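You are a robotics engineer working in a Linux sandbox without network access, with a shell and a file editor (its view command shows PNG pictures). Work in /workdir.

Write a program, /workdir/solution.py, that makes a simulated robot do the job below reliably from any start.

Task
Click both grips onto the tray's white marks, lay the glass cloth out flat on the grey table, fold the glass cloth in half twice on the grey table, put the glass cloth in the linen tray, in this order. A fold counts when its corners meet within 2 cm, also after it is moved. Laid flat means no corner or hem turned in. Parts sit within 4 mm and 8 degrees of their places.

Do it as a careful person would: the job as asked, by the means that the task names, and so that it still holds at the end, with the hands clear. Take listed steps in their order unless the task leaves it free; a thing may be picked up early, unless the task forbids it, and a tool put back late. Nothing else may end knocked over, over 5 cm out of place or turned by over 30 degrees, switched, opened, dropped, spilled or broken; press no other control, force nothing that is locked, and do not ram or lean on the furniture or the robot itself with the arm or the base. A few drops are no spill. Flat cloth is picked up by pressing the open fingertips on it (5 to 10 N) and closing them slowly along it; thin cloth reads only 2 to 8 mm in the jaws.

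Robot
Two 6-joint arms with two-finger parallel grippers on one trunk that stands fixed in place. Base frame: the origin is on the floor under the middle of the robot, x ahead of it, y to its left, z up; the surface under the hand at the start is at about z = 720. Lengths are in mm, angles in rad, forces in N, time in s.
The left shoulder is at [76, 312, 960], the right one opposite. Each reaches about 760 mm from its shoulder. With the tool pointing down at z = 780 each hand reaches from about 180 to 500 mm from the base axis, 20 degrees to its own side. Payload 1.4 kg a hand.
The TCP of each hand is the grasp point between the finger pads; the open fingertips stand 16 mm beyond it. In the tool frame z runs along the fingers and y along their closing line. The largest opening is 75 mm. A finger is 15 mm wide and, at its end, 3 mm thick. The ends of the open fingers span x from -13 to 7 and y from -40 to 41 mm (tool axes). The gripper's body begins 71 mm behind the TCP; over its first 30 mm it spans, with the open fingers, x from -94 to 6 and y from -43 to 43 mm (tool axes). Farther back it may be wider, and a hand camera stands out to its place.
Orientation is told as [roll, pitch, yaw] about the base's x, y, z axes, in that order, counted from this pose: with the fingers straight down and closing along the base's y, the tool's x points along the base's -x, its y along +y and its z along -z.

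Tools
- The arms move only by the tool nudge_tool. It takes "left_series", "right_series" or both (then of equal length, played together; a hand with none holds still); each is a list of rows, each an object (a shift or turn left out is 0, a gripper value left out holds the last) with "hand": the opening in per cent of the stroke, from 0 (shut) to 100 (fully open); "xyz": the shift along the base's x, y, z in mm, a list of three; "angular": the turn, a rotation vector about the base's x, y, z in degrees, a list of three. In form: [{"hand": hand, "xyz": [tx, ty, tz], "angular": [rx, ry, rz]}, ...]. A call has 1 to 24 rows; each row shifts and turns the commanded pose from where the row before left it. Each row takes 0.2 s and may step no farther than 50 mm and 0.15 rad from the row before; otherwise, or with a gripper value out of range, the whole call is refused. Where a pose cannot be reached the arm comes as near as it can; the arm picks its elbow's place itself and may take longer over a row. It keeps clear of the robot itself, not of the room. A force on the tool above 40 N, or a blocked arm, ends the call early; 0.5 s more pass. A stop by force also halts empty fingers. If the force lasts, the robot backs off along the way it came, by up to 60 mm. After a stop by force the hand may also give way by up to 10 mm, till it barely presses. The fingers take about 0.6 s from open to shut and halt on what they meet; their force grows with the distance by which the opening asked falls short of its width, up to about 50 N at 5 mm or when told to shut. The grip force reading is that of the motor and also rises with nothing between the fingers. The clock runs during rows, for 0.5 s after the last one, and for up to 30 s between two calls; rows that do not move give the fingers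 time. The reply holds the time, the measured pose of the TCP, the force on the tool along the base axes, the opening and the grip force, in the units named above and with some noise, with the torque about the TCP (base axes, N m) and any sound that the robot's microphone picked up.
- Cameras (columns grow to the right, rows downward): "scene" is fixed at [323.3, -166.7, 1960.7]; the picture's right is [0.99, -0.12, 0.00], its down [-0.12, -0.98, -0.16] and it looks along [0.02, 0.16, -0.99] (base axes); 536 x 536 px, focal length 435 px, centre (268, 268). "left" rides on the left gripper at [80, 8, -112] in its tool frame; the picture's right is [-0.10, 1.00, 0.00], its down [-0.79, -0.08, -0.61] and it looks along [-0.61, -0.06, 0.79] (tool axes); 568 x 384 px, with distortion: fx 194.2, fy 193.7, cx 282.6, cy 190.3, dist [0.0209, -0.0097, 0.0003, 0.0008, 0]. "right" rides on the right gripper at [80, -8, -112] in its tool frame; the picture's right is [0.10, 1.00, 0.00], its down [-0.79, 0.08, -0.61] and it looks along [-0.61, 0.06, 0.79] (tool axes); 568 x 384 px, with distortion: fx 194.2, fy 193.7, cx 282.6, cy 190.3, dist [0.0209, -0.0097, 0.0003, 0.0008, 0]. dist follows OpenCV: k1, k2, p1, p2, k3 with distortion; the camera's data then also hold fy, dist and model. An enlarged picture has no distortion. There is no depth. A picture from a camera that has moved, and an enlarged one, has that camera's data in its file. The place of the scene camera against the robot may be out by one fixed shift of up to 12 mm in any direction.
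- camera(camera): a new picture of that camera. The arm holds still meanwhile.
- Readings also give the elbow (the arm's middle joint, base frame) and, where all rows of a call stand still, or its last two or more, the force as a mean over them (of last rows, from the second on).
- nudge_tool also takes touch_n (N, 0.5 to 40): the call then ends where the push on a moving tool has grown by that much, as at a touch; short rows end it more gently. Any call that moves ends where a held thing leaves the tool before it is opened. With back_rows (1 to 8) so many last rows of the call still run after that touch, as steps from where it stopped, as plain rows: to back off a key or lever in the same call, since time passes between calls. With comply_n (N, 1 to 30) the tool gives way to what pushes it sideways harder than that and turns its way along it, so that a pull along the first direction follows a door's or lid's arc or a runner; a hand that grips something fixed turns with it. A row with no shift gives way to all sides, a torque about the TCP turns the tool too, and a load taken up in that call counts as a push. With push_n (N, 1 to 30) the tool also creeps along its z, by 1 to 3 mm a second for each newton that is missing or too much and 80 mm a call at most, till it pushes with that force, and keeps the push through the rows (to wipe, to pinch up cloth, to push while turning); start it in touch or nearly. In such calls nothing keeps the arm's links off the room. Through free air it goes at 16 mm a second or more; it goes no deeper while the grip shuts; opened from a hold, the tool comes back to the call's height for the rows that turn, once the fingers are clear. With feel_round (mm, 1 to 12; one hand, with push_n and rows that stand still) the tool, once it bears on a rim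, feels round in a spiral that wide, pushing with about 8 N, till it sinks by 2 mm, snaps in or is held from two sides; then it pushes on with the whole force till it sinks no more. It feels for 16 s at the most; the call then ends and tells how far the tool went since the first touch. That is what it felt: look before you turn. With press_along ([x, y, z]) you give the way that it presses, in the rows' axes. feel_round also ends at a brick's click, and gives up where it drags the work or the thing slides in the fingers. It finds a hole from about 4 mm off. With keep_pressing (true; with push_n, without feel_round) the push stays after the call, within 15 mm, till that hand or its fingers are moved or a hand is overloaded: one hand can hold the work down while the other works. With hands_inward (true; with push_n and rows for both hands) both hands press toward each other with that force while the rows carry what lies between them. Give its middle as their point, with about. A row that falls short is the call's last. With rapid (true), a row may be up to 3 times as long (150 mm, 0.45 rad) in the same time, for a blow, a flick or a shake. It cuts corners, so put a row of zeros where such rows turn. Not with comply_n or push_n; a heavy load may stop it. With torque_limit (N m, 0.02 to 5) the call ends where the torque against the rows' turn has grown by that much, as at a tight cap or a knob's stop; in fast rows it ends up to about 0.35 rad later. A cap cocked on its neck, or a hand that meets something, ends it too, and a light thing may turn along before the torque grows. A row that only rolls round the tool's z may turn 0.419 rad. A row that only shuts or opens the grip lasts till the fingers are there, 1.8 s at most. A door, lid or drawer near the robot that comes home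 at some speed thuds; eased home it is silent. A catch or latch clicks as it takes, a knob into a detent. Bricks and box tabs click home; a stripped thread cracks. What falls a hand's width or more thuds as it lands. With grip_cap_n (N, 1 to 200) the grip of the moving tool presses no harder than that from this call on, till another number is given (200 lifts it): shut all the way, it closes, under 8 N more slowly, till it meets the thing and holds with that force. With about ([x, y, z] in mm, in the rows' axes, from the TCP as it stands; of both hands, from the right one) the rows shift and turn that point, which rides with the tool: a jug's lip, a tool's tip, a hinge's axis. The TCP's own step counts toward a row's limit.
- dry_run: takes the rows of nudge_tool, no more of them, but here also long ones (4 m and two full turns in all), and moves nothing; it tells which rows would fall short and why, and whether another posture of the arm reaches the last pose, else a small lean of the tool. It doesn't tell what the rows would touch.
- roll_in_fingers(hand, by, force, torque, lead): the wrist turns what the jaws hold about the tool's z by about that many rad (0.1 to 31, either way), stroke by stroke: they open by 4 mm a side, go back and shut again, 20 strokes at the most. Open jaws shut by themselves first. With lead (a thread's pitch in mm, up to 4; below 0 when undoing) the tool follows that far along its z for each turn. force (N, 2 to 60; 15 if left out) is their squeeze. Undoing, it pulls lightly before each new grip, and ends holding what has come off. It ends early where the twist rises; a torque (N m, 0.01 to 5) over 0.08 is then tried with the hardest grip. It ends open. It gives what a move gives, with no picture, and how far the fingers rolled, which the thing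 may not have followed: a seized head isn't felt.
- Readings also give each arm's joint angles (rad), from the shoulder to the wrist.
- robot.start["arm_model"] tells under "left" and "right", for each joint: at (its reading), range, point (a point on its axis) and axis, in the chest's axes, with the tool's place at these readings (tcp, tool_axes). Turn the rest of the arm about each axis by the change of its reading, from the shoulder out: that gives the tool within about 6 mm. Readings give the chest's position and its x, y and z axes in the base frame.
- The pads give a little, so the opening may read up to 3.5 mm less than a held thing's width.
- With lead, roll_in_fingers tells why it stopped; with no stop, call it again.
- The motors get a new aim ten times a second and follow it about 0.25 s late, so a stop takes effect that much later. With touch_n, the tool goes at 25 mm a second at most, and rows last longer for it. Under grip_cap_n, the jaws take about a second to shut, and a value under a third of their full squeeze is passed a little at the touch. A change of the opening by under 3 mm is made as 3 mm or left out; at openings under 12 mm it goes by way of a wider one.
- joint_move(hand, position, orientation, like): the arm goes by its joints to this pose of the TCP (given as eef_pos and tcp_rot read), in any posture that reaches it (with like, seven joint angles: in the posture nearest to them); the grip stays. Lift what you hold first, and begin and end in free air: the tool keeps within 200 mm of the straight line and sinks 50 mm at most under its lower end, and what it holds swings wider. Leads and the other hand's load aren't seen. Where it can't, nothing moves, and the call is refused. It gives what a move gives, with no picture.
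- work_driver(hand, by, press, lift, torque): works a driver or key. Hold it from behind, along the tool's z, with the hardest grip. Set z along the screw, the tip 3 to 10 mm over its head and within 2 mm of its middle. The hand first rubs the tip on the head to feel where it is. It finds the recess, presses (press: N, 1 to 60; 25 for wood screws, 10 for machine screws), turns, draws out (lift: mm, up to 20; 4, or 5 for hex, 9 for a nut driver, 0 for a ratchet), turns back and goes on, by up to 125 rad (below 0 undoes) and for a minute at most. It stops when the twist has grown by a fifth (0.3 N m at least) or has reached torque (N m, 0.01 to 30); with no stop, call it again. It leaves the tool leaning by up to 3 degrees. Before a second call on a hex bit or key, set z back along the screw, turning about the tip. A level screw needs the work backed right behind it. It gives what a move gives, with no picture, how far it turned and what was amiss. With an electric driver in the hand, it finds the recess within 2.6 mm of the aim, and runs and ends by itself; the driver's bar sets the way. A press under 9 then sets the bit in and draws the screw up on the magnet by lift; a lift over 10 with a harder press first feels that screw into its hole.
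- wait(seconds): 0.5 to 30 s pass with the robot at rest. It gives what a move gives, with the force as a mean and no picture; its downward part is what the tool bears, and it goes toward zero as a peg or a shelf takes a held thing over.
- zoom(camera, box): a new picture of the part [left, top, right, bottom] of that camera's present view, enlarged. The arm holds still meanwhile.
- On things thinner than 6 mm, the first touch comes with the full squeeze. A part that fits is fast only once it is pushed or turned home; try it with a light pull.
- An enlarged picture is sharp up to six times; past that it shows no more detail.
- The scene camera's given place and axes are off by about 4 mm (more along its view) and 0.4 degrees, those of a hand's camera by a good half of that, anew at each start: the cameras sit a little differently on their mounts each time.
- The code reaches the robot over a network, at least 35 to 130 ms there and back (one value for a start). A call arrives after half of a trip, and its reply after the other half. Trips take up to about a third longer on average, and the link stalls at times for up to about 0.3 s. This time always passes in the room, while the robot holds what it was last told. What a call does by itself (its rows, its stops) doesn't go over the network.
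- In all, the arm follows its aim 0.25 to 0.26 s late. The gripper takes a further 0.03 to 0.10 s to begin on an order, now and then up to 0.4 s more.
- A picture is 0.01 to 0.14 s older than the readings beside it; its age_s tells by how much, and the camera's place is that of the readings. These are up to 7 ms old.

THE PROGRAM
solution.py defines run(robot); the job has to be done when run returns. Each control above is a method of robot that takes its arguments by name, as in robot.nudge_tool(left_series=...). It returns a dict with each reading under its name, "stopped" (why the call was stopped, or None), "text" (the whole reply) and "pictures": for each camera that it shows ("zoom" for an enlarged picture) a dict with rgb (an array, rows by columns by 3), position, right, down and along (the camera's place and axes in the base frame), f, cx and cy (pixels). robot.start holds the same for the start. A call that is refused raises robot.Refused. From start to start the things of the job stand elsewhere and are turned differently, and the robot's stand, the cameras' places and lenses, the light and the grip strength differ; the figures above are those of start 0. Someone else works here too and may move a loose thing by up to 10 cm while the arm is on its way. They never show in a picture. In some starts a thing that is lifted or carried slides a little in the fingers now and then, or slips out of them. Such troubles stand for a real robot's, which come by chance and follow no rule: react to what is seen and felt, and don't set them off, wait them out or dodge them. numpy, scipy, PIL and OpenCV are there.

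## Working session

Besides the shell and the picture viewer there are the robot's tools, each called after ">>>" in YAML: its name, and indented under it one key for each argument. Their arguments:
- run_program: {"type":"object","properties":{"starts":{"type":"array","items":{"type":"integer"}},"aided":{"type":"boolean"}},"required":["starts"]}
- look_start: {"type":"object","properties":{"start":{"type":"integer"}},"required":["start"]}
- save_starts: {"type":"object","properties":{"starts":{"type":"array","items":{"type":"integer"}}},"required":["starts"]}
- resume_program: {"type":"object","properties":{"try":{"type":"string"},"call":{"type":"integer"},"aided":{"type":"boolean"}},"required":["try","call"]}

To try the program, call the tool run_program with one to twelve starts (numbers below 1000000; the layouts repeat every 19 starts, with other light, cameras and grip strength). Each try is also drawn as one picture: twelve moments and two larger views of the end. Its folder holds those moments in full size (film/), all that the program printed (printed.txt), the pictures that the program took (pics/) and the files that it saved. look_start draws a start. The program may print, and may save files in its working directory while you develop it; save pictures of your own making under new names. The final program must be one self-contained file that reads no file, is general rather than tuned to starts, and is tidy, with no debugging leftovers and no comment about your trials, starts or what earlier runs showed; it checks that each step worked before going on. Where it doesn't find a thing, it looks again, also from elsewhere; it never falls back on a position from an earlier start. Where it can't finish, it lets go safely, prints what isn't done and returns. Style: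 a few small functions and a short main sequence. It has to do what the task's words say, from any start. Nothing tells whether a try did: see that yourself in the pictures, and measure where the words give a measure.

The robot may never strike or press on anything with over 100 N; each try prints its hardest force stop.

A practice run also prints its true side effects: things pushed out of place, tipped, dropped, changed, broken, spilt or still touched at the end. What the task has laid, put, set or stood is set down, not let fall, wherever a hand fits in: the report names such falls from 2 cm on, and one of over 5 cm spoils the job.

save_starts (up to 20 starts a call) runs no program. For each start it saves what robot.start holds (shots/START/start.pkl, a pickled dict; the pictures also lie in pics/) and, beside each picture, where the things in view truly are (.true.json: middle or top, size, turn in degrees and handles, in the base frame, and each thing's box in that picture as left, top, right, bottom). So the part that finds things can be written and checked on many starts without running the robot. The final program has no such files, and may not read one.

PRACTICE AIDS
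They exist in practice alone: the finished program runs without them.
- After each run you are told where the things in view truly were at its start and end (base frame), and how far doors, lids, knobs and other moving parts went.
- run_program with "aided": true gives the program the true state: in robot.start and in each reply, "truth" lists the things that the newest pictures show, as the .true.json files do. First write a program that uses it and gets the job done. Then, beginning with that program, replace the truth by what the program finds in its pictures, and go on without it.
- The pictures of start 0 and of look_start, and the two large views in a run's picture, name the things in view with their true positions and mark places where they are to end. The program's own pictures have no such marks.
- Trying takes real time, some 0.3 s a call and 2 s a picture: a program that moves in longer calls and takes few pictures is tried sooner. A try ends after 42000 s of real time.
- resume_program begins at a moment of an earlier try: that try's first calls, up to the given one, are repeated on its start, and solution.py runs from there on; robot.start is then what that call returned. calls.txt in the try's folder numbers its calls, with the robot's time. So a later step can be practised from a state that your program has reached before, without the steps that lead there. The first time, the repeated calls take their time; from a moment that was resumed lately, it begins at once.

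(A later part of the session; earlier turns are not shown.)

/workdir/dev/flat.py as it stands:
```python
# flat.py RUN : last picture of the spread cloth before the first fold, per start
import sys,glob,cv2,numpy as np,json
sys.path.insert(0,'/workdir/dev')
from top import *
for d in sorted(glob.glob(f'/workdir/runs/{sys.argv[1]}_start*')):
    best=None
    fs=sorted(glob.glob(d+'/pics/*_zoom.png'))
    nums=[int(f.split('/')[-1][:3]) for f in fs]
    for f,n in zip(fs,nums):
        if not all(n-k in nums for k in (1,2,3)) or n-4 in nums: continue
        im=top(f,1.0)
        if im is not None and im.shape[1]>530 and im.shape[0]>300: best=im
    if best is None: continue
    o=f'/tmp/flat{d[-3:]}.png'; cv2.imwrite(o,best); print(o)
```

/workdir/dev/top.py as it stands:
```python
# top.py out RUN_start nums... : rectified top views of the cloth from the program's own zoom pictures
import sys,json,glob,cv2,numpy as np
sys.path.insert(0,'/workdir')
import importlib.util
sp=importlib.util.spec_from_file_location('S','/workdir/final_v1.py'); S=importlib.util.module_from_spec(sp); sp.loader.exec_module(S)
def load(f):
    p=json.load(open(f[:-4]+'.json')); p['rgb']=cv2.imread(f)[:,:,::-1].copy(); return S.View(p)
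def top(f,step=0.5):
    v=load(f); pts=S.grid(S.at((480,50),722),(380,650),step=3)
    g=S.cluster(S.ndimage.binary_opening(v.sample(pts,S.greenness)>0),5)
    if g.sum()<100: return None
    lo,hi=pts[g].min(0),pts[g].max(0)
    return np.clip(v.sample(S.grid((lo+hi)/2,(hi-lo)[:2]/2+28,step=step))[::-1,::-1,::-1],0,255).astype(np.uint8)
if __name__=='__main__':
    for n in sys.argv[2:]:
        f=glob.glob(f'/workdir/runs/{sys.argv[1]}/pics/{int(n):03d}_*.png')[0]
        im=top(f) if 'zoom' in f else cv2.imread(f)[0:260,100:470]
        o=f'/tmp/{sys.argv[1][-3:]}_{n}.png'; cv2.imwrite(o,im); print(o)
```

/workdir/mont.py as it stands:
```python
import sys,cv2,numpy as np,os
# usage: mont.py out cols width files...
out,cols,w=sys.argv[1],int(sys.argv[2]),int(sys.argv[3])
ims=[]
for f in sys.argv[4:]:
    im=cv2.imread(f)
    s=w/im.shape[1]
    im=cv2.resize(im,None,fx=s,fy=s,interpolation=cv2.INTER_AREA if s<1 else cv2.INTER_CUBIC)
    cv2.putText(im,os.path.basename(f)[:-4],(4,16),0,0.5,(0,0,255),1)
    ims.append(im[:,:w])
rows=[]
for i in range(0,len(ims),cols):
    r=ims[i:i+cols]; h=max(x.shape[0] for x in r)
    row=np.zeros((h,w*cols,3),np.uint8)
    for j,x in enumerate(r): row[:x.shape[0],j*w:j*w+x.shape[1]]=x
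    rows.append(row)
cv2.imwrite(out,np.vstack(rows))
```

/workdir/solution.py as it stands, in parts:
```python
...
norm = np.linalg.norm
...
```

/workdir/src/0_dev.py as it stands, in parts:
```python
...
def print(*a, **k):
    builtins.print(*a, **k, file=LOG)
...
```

View /workdir/m.png

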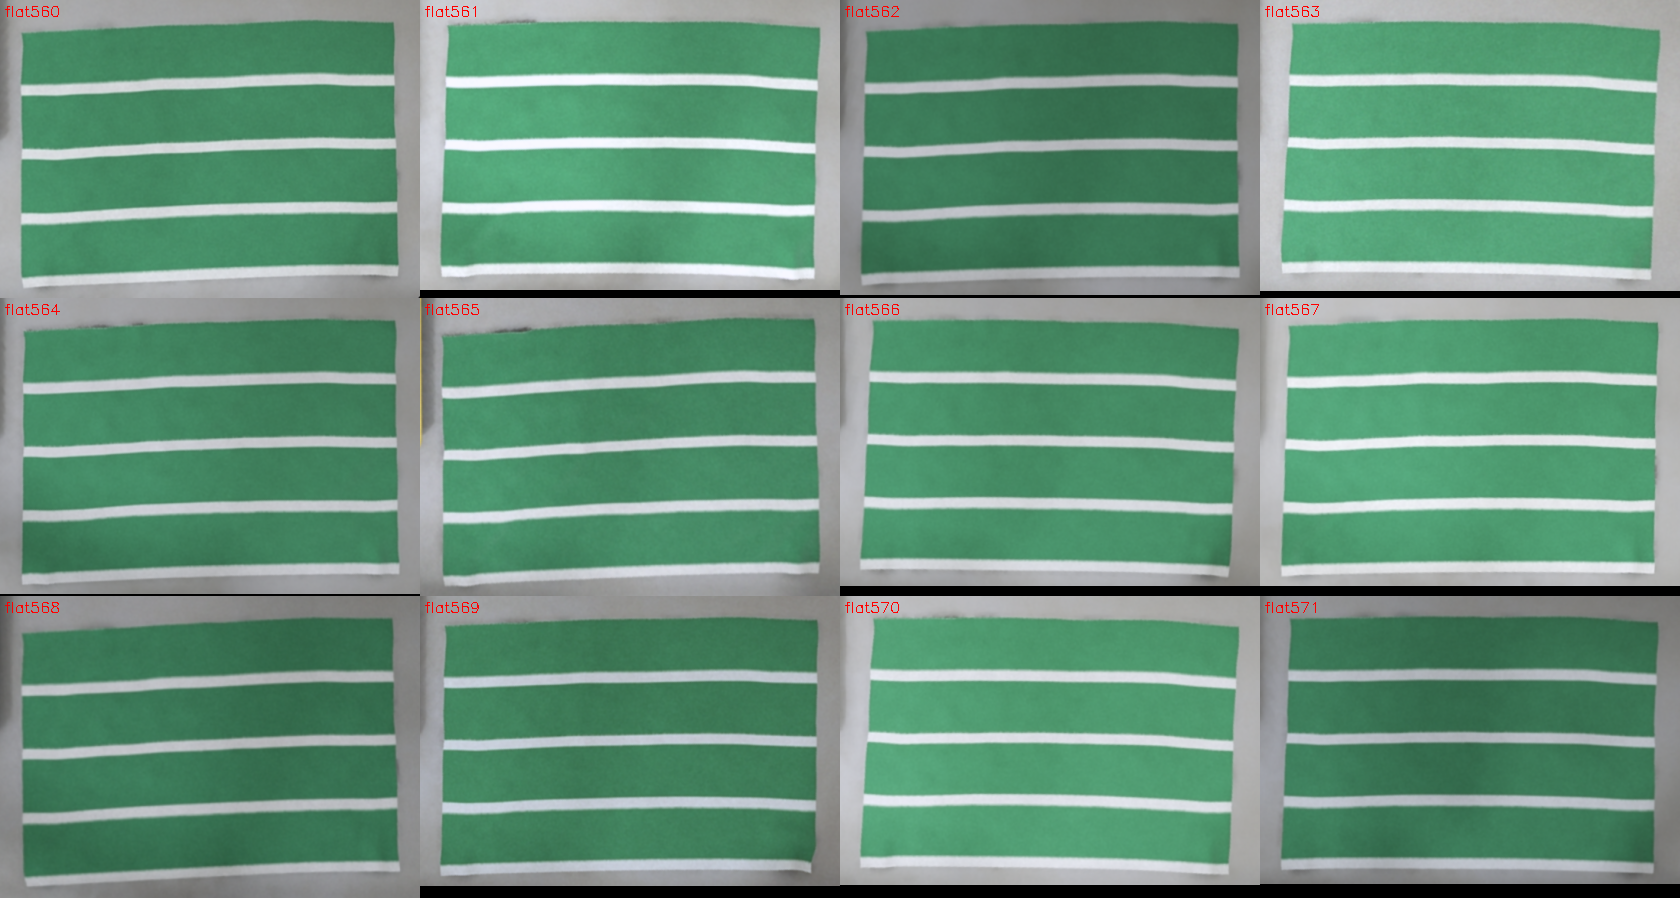

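View /workdir/m1.png

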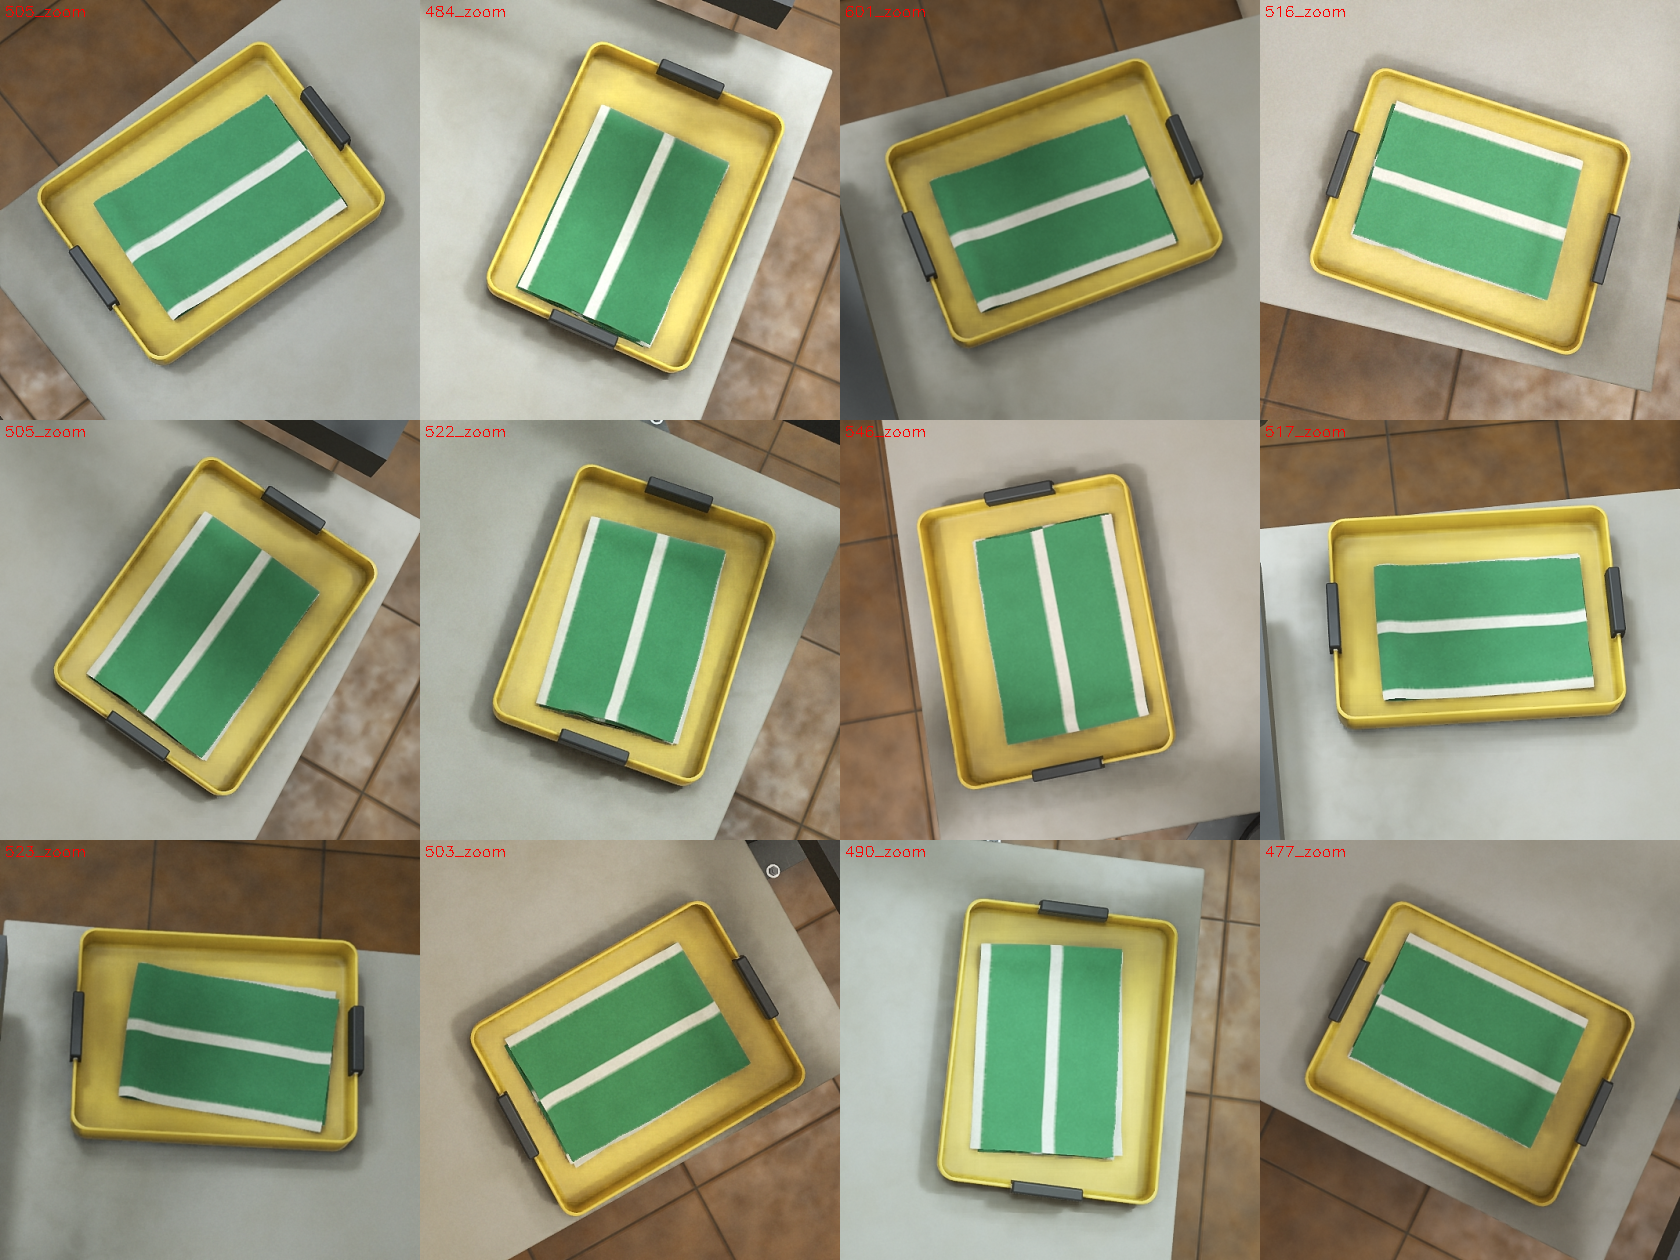

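>>> run_program:
  starts: [572,573,574,575,576,577,578,579,580,581,582,583]

```text
start 572: the program ran to its end; ended at 528 s after 457 calls; force stops 0; side effects: none; picture: runs/233_start572/film.png
truly, at the start (base frame, mm): linen tray middle [405.0, 291.0, 740.0], turned -80.0 degrees; tray grip middle [352.0, 303.0, 736.0], turned -80.0 degrees; tray grip middle [457.0, 280.0, 736.0], turned -80.0 degrees; glass cloth middle [439.0, -218.0, 738.0], its own corners [[384.0, -104.0, 721.0], [526.0, -128.0, 721.0], [432.0, -250.0, 743.0], [275.0, -310.0, 722.0]], 30% lying open; grey table top [547.0, -11.0, 720.0], turned -90.0 degrees; linen tray top [405.0, 291.0, 725.0], turned 10.0 degrees
truly, at the end (base frame, mm): linen tray middle [403.0, 295.0, 740.0], turned -80.0 degrees; tray grip middle [243.0, 266.0, 759.0], turned -80.0 degrees; tray grip middle [564.0, 323.0, 759.0], turned -80.0 degrees; glass cloth middle [411.0, 296.0, 728.0], its own corners [[516.0, 396.0, 728.0], [514.0, 390.0, 726.0], [514.0, 393.0, 732.0], [517.0, 393.0, 729.0]], 26% lying open; grey table top [547.0, -11.0, 720.0], turned -90.0 degrees; linen tray top [403.0, 295.0, 725.0], turned 10.0 degrees

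start 573: the program ran to its end; ended at 460 s after 421 calls; force stops 0; side effects: none; picture: runs/233_start573/film.png
truly, at the start (base frame, mm): linen tray middle [454.0, 299.0, 740.0], turned -93.0 degrees; tray grip middle [405.0, 321.0, 736.0], turned -93.0 degrees; tray grip middle [503.0, 276.0, 736.0], turned -93.0 degrees; glass cloth middle [489.0, -218.0, 738.0], its own corners [[434.0, -104.0, 721.0], [576.0, -128.0, 721.0], [482.0, -250.0, 743.0], [325.0, -310.0, 722.0]], 30% lying open; grey table top [597.0, -11.0, 720.0], turned -90.0 degrees; linen tray top [454.0, 299.0, 725.0], turned -3.0 degrees
truly, at the end (base frame, mm): linen tray middle [456.0, 307.0, 740.0], turned -92.0 degrees; tray grip middle [294.0, 313.0, 759.0], turned -92.0 degrees; tray grip middle [619.0, 301.0, 759.0], turned -92.0 degrees; glass cloth middle [461.0, 297.0, 728.0], its own corners [[585.0, 371.0, 727.0], [582.0, 367.0, 726.0], [579.0, 373.0, 731.0], [583.0, 372.0, 729.0]], 26% lying open; grey table top [597.0, -11.0, 720.0], turned -90.0 degrees; linen tray top [456.0, 307.0, 725.0], turned -2.0 degrees

start 574: the program ran to its end; ended at 529 s after 479 calls; force stops 0; side effects: none; picture: runs/233_start574/film.png
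truly, at the start (base frame, mm): linen tray middle [390.0, 259.0, 740.0], turned -89.0 degrees; tray grip middle [339.0, 278.0, 736.0], turned -89.0 degrees; tray grip middle [440.0, 240.0, 736.0], turned -89.0 degrees; glass cloth middle [439.0, -268.0, 738.0], its own corners [[384.0, -154.0, 721.0], [526.0, -178.0, 721.0], [432.0, -300.0, 743.0], [275.0, -360.0, 722.0]], 30% lying open; grey table top [547.0, -61.0, 720.0], turned -90.0 degrees; linen tray top [390.0, 259.0, 725.0], turned 1.0 degrees
truly, at the end (base frame, mm): linen tray middle [390.0, 264.0, 740.0], turned -89.0 degrees; tray grip middle [227.0, 260.0, 759.0], turned -89.0 degrees; tray grip middle [553.0, 268.0, 759.0], turned -89.0 degrees; glass cloth middle [407.0, 259.0, 728.0], its own corners [[519.0, 348.0, 728.0], [519.0, 341.0, 726.0], [522.0, 342.0, 730.0], [526.0, 344.0, 728.0]], 26% lying open; grey table top [547.0, -61.0, 720.0], turned -90.0 degrees; linen tray top [390.0, 264.0, 725.0], turned 1.0 degrees

start 575: the program ran to its end; ended at 598 s after 491 calls; force stops 0; side effects: none; picture: runs/233_start575/film.png
truly, at the start (base frame, mm): linen tray middle [447.0, 250.0, 740.0], turned -99.0 degrees; tray grip middle [401.0, 278.0, 736.0], turned -99.0 degrees; tray grip middle [493.0, 222.0, 736.0], turned -99.0 degrees; glass cloth middle [489.0, -268.0, 738.0], its own corners [[434.0, -154.0, 721.0], [576.0, -178.0, 721.0], [482.0, -300.0, 743.0], [325.0, -360.0, 722.0]], 30% lying open; grey table top [597.0, -61.0, 720.0], turned -90.0 degrees; linen tray top [447.0, 250.0, 725.0], turned -9.0 degrees
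truly, at the end (base frame, mm): linen tray middle [438.0, 246.0, 740.0], turned -101.0 degrees; tray grip middle [278.0, 278.0, 759.0], turned -101.0 degrees; tray grip middle [598.0, 215.0, 759.0], turned -101.0 degrees; glass cloth middle [442.0, 236.0, 728.0], its own corners [[573.0, 298.0, 728.0], [569.0, 291.0, 726.0], [574.0, 288.0, 730.0], [576.0, 289.0, 728.0]], 27% lying open; grey table top [597.0, -61.0, 720.0], turned -90.0 degrees; linen tray top [438.0, 246.0, 725.0], turned -11.0 degrees

start 576: the program ran to its end; ended at 557 s after 500 calls; force stops 0; side effects: none; picture: runs/233_start576/film.png
truly, at the start (base frame, mm): linen tray middle [392.0, 369.0, 740.0], turned -91.0 degrees; tray grip middle [343.0, 390.0, 736.0], turned -91.0 degrees; tray grip middle [442.0, 348.0, 736.0], turned -91.0 degrees; glass cloth middle [439.0, -168.0, 738.0], its own corners [[384.0, -54.0, 721.0], [526.0, -78.0, 721.0], [432.0, -200.0, 743.0], [275.0, -260.0, 722.0]], 30% lying open; grey table top [547.0, 39.0, 720.0], turned -90.0 degrees; linen tray top [392.0, 369.0, 725.0], turned -1.0 degrees
truly, at the end (base frame, mm): linen tray middle [404.0, 379.0, 740.0], turned -89.0 degrees; tray grip middle [241.0, 377.0, 759.0], turned -89.0 degrees; tray grip middle [567.0, 381.0, 759.0], turned -89.0 degrees; glass cloth middle [428.0, 375.0, 728.0], its own corners [[542.0, 460.0, 727.0], [544.0, 456.0, 726.0], [539.0, 457.0, 731.0], [543.0, 459.0, 729.0]], 26% lying open; grey table top [547.0, 39.0, 720.0], turned -90.0 degrees; linen tray top [404.0, 379.0, 725.0], turned 1.0 degrees

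start 577: the program ran to its end; ended at 533 s after 465 calls; force stops 0; side effects: none; picture: runs/233_start577/film.png
truly, at the start (base frame, mm): linen tray middle [392.0, 319.0, 740.0], turned -91.0 degrees; tray grip middle [343.0, 340.0, 736.0], turned -91.0 degrees; tray grip middle [442.0, 298.0, 736.0], turned -91.0 degrees; glass cloth middle [439.0, -218.0, 738.0], its own corners [[384.0, -104.0, 721.0], [526.0, -128.0, 721.0], [432.0, -250.0, 743.0], [275.0, -310.0, 722.0]], 30% lying open; grey table top [547.0, -11.0, 720.0], turned -90.0 degrees; linen tray top [392.0, 319.0, 725.0], turned -1.0 degrees
truly, at the end (base frame, mm): linen tray middle [399.0, 327.0, 740.0], turned -89.0 degrees; tray grip middle [236.0, 324.0, 759.0], turned -89.0 degrees; tray grip middle [562.0, 330.0, 759.0], turned -89.0 degrees; glass cloth middle [403.0, 320.0, 728.0], its own corners [[522.0, 403.0, 727.0], [520.0, 396.0, 726.0], [520.0, 396.0, 731.0], [524.0, 399.0, 728.0]], 26% lying open; grey table top [547.0, -11.0, 720.0], turned -90.0 degrees; linen tray top [399.0, 327.0, 725.0], turned 1.0 degrees

start 578: the program ran to its end; ended at 480 s after 432 calls; force stops 0; side effects: none; picture: runs/233_start578/film.png
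truly, at the start (base frame, mm): linen tray middle [446.0, 254.0, 740.0], turned -87.0 degrees; tray grip middle [395.0, 271.0, 736.0], turned -87.0 degrees; tray grip middle [497.0, 237.0, 736.0], turned -87.0 degrees; glass cloth middle [489.0, -268.0, 738.0], its own corners [[434.0, -154.0, 721.0], [576.0, -178.0, 721.0], [482.0, -300.0, 743.0], [325.0, -360.0, 722.0]], 30% lying open; grey table top [597.0, -61.0, 720.0], turned -90.0 degrees; linen tray top [446.0, 254.0, 725.0], turned 3.0 degrees
truly, at the end (base frame, mm): linen tray middle [454.0, 264.0, 740.0], turned -86.0 degrees; tray grip middle [292.0, 251.0, 759.0], turned -86.0 degrees; tray grip middle [617.0, 276.0, 759.0], turned -86.0 degrees; glass cloth middle [450.0, 263.0, 728.0], its own corners [[561.0, 356.0, 727.0], [557.0, 351.0, 726.0], [561.0, 351.0, 731.0], [561.0, 354.0, 729.0]], 26% lying open; grey table top [597.0, -61.0, 720.0], turned -90.0 degrees; linen tray top [454.0, 264.0, 725.0], turned 4.0 degrees

start 579: the program ran to its end; ended at 525 s after 451 calls; force stops 0; side effects: none; picture: runs/233_start579/film.png
truly, at the start (base frame, mm): linen tray middle [505.0, 218.0, 740.0], turned -92.0 degrees; tray grip middle [456.0, 240.0, 736.0], turned -92.0 degrees; tray grip middle [555.0, 196.0, 736.0], turned -92.0 degrees; glass cloth middle [539.0, -318.0, 738.0], its own corners [[484.0, -204.0, 721.0], [626.0, -228.0, 721.0], [532.0, -350.0, 743.0], [375.0, -410.0, 722.0]], 30% lying open; grey table top [647.0, -111.0, 720.0], turned -90.0 degrees; linen tray top [505.0, 218.0, 725.0], turned -2.0 degrees
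truly, at the end (base frame, mm): linen tray middle [511.0, 221.0, 740.0], turned -91.0 degrees; tray grip middle [348.0, 223.0, 759.0], turned -90.0 degrees; tray grip middle [674.0, 220.0, 759.0], turned -90.0 degrees; glass cloth middle [524.0, 213.0, 728.0], its own corners [[647.0, 291.0, 727.0], [645.0, 287.0, 726.0], [643.0, 283.0, 732.0], [645.0, 287.0, 730.0]], 27% lying open; grey table top [647.0, -111.0, 720.0], turned -90.0 degrees; linen tray top [511.0, 221.0, 725.0], turned -1.0 degrees

start 580: the program ran to its end; ended at 524 s after 471 calls; force stops 0; side effects: none; picture: runs/233_start580/film.png
truly, at the start (base frame, mm): linen tray middle [401.0, 353.0, 740.0], turned -92.0 degrees; tray grip middle [352.0, 375.0, 736.0], turned -92.0 degrees; tray grip middle [450.0, 331.0, 736.0], turned -92.0 degrees; glass cloth middle [439.0, -168.0, 738.0], its own corners [[384.0, -54.0, 721.0], [526.0, -78.0, 721.0], [432.0, -200.0, 743.0], [275.0, -260.0, 722.0]], 30% lying open; grey table top [547.0, 39.0, 720.0], turned -90.0 degrees; linen tray top [401.0, 353.0, 725.0], turned -2.0 degrees
truly, at the end (base frame, mm): linen tray middle [402.0, 359.0, 740.0], turned -92.0 degrees; tray grip middle [239.0, 366.0, 759.0], turned -92.0 degrees; tray grip middle [565.0, 352.0, 759.0], turned -92.0 degrees; glass cloth middle [418.0, 355.0, 728.0], its own corners [[542.0, 433.0, 727.0], [542.0, 425.0, 726.0], [537.0, 431.0, 731.0], [542.0, 430.0, 729.0]], 26% lying open; grey table top [547.0, 39.0, 720.0], turned -90.0 degrees; linen tray top [402.0, 359.0, 725.0], turned -2.0 degrees

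start 581: the program ran to its end; ended at 557 s after 476 calls; force stops 1, the hardest at 40 N; side effects: none; picture: runs/233_start581/film.png
truly, at the start (base frame, mm): linen tray middle [392.0, 298.0, 740.0], turned -86.0 degrees; tray grip middle [341.0, 314.0, 736.0], turned -86.0 degrees; tray grip middle [443.0, 281.0, 736.0], turned -86.0 degrees; glass cloth middle [439.0, -218.0, 738.0], its own corners [[384.0, -104.0, 721.0], [526.0, -128.0, 721.0], [432.0, -250.0, 743.0], [275.0, -310.0, 722.0]], 30% lying open; grey table top [547.0, -11.0, 720.0], turned -90.0 degrees; linen tray top [392.0, 298.0, 725.0], turned 4.0 degrees
truly, at the end (base frame, mm): linen tray middle [404.0, 305.0, 740.0], turned -84.0 degrees; tray grip middle [242.0, 289.0, 759.0], turned -84.0 degrees; tray grip middle [566.0, 322.0, 759.0], turned -85.0 degrees; glass cloth middle [421.0, 299.0, 728.0], its own corners [[542.0, 379.0, 728.0], [540.0, 375.0, 726.0], [532.0, 383.0, 733.0], [539.0, 382.0, 728.0]], 27% lying open; grey table top [547.0, -11.0, 720.0], turned -90.0 degrees; linen tray top [404.0, 305.0, 725.0], turned 6.0 degrees
Looking again: stopped in row 1 (left hand): the force on the tool passed its limit at 40 N (the readings are from after the stop); the commanded pose is now the measured one.

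start 582: the program ran to its end; ended at 534 s after 451 calls; force stops 0; side effects: none; picture: runs/233_start582/film.png
truly, at the start (base frame, mm): linen tray middle [499.0, 259.0, 740.0], turned -95.0 degrees; tray grip middle [451.0, 283.0, 736.0], turned -95.0 degrees; tray grip middle [547.0, 234.0, 736.0], turned -95.0 degrees; glass cloth middle [539.0, -268.0, 738.0], its own corners [[484.0, -154.0, 721.0], [626.0, -178.0, 721.0], [532.0, -300.0, 743.0], [375.0, -360.0, 722.0]], 30% lying open; grey table top [647.0, -61.0, 720.0], turned -90.0 degrees; linen tray top [499.0, 259.0, 725.0], turned -5.0 degrees
truly, at the end (base frame, mm): linen tray middle [492.0, 260.0, 740.0], turned -96.0 degrees; tray grip middle [330.0, 276.0, 759.0], turned -96.0 degrees; tray grip middle [654.0, 243.0, 759.0], turned -96.0 degrees; glass cloth middle [510.0, 250.0, 728.0], its own corners [[637.0, 323.0, 728.0], [634.0, 317.0, 726.0], [631.0, 315.0, 731.0], [635.0, 318.0, 729.0]], 27% lying open; grey table top [647.0, -61.0, 720.0], turned -90.0 degrees; linen tray top [492.0, 260.0, 725.0], turned -6.0 degrees

start 583: the program ran to its end; ended at 523 s after 474 calls; force stops 0; side effects: none; picture: runs/233_start583/film.png
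truly, at the start (base frame, mm): linen tray middle [394.0, 358.0, 740.0], turned -94.0 degrees; tray grip middle [346.0, 382.0, 736.0], turned -94.0 degrees; tray grip middle [443.0, 335.0, 736.0], turned -94.0 degrees; glass cloth middle [439.0, -168.0, 738.0], its own corners [[384.0, -54.0, 721.0], [526.0, -78.0, 721.0], [432.0, -200.0, 743.0], [275.0, -260.0, 722.0]], 30% lying open; grey table top [547.0, 39.0, 720.0], turned -90.0 degrees; linen tray top [394.0, 358.0, 725.0], turned -4.0 degrees
truly, at the end (base frame, mm): linen tray middle [394.0, 362.0, 740.0], turned -94.0 degrees; tray grip middle [232.0, 375.0, 759.0], turned -94.0 degrees; tray grip middle [557.0, 350.0, 759.0], turned -95.0 degrees; glass cloth middle [409.0, 357.0, 728.0], its own corners [[535.0, 430.0, 727.0], [535.0, 423.0, 726.0], [534.0, 422.0, 732.0], [537.0, 423.0, 728.0]], 26% lying open; grey table top [547.0, 39.0, 720.0], turned -90.0 degrees; linen tray top [394.0, 362.0, 725.0], turned -4.0 degrees
```

```bash
cd /workdir && python3 - <<'EOF'
import numpy as np, itertools
D={572:([403,295],[243,266],[564,323],[[516,396,728],[514,390,726],[514,393,732],[517,393,729]]),
573:([456,307],[294,313],[619,301],[[585,371,727],[582,367,726],[579,373,731],[583,372,729]]),
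574:([390,264],[227,260],[553,268],[[519,348,728],[519,341,726],[522,342,730],[526,344,728]]),
575:([438,246],[278,278],[598,215],[[573,298,728],[569,291,726],[574,288,730],[576,289,728]]),
576:([404,379],[241,377],[567,381],[[542,460,727],[544,456,726],[539,457,731],[543,459,729]]),
577:([399,327],[236,324],[562,330],[[522,403,727],[520,396,726],[520,396,731],[524,399,728]]),
578:([454,264],[292,251],[617,276],[[561,356,727],[557,351,726],[561,351,731],[561,354,729]]),
579:([511,221],[348,223],[674,220],[[647,291,727],[645,287,726],[643,283,732],[645,287,730]]),
580:([402,359],[239,366],[565,352],[[542,433,727],[542,425,726],[537,431,731],[542,430,729]]),
581:([404,305],[242,289],[566,322],[[542,379,728],[540,375,726],[532,383,733],[539,382,728]]),
582:([492,260],[330,276],[654,243],[[637,323,728],[634,317,726],[631,315,731],[635,318,729]]),
583:([394,362],[232,375],[557,350],[[535,430,727],[535,423,726],[534,422,732],[537,423,728]])}
for k,(t,a,b,c) in D.items(): print(k,round(max(np.linalg.norm(np.subtract(p,q)) for p,q in itertools.combinations(c,2)),1), np.add(a,b)-2*np.array(t), round(np.linalg.norm(np.subtract(a,b)),1))
EOF
python3 mont.py m.png 4 420 $(python3 dev/flat.py 233); python3 mont.py m1.png 4 420 $(for d in runs/233_start*; do ls $d/pics/*zoom.png | tail -1; done)
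cmp solution.py final_v5.py && cmp solution.py runs/233_start583/solution.py && echo same; grep -n "DEV\|truth\|open(\|imwrite\|pickle" solution.py; grep -n "print(" solution.py; grep -v "nudge_tool$\|zoom$\|camera$" runs/233_start581/calls.txt | head
```

```text
572 6.7 [ 1 -1] 326.0
573 8.4 [1 0] 325.2
574 8.1 [0 0] 326.1
575 10.2 [0 1] 326.1
576 7.1 [0 0] 326.0
577 8.3 [0 0] 326.1
578 6.5 [ 1 -1] 326.0
579 10.2 [0 1] 326.0
580 9.3 [0 0] 326.3
581 13.3 [0 1] 325.7
582 10.4 [ 0 -1] 325.7
583 9.5 [1 1] 326.0
same
763:            print(f"Looking again: {trouble}.")
791:            print(f"Looking again: {trouble}.")
1474:            print(f"Looking again: {trouble}.")
1487:        print(f"Not done: {what} ({trouble}).")
```

View /workdir/m.png

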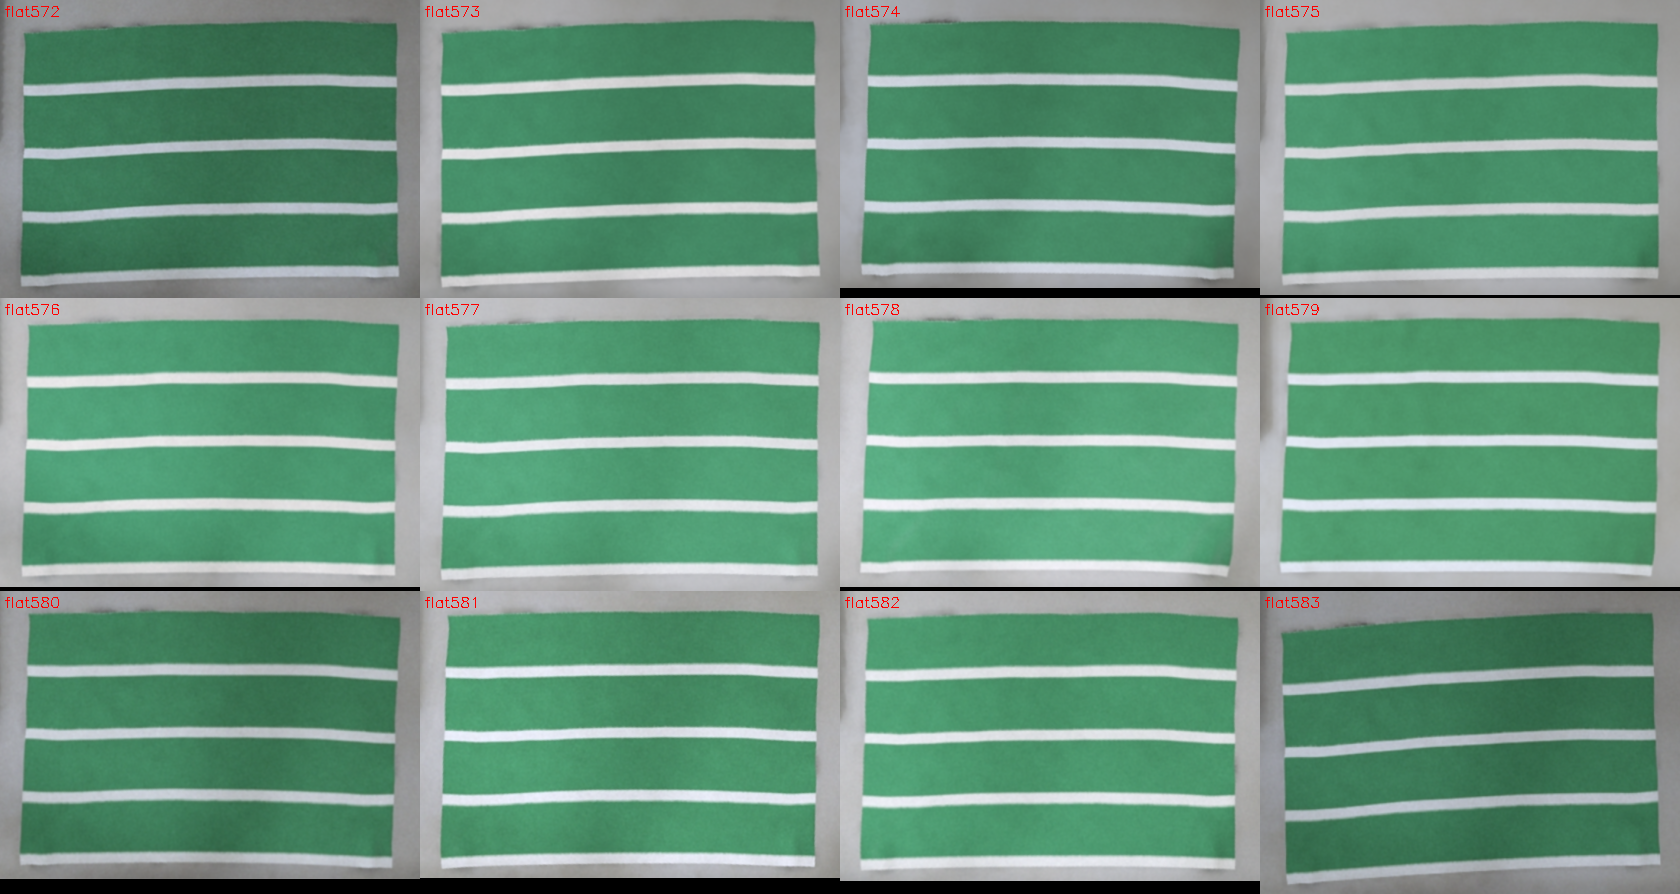

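View /workdir/m1.png

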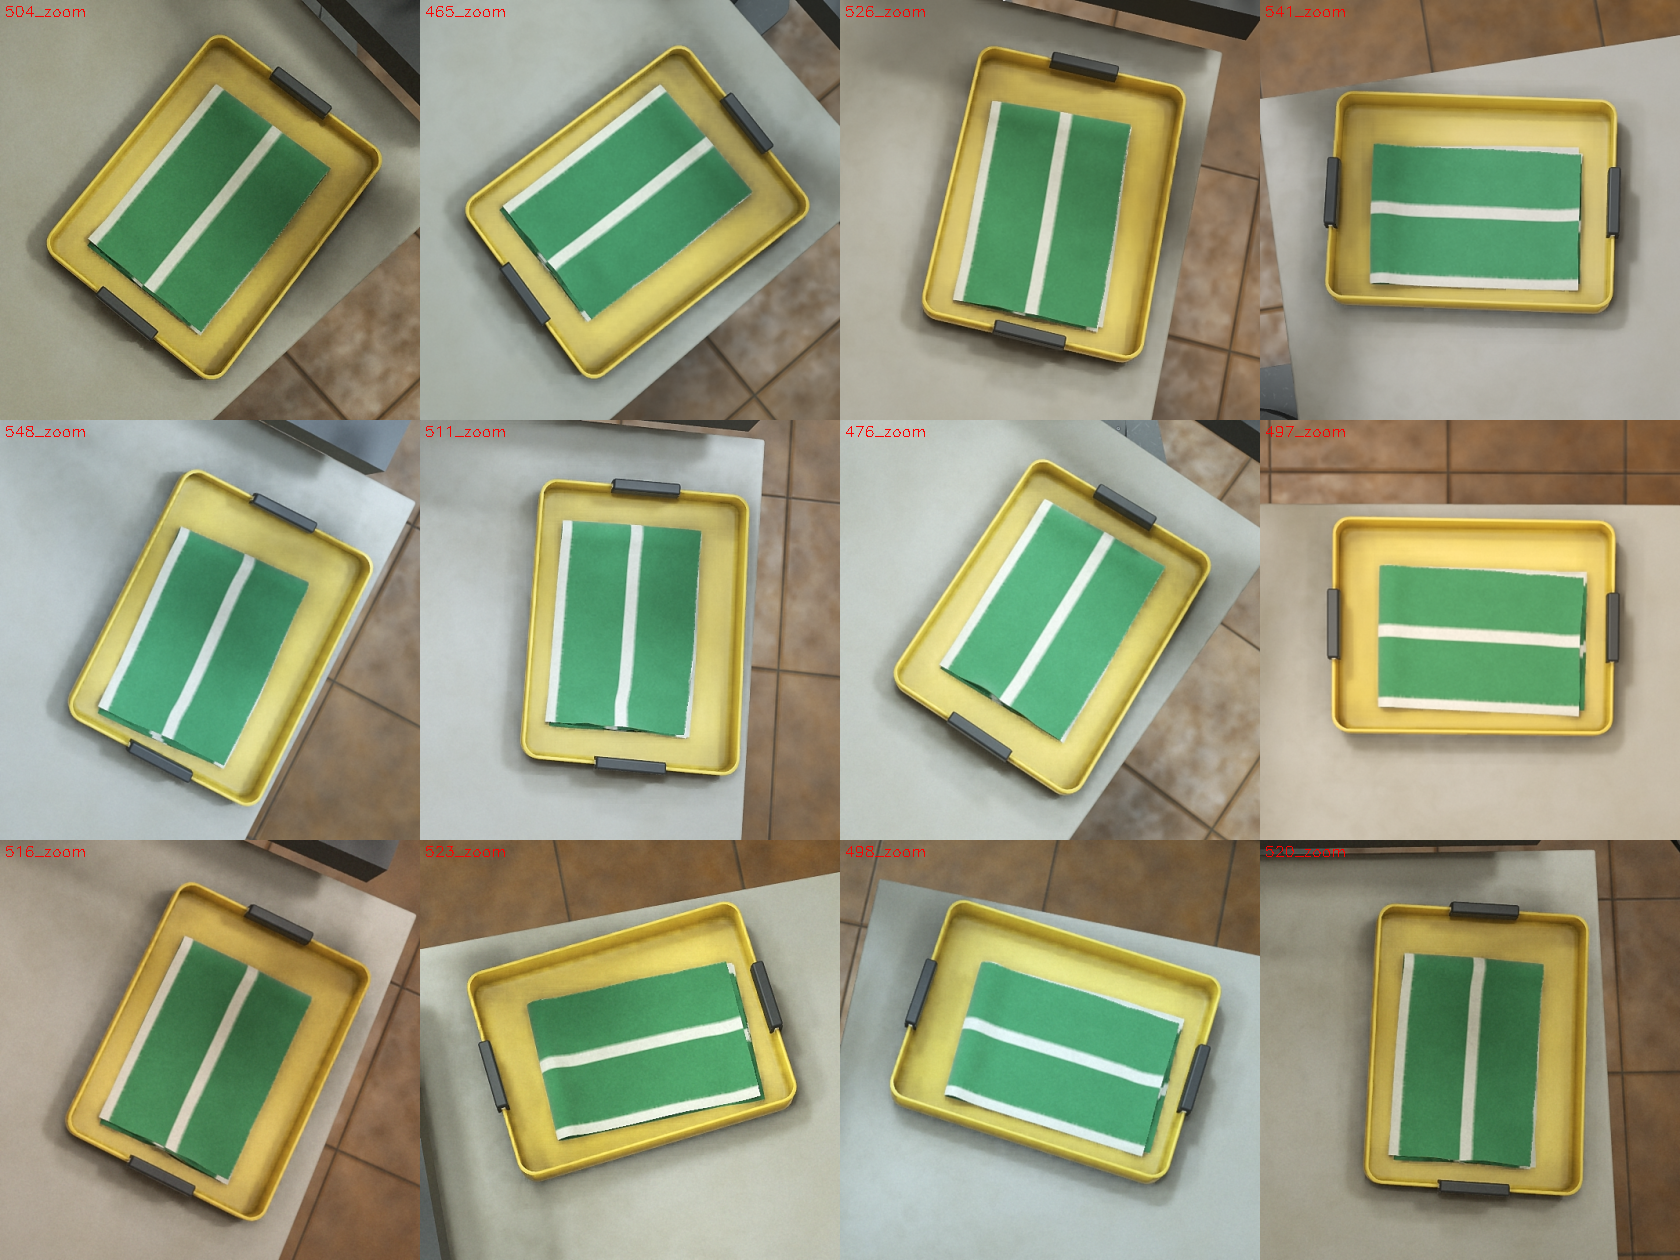

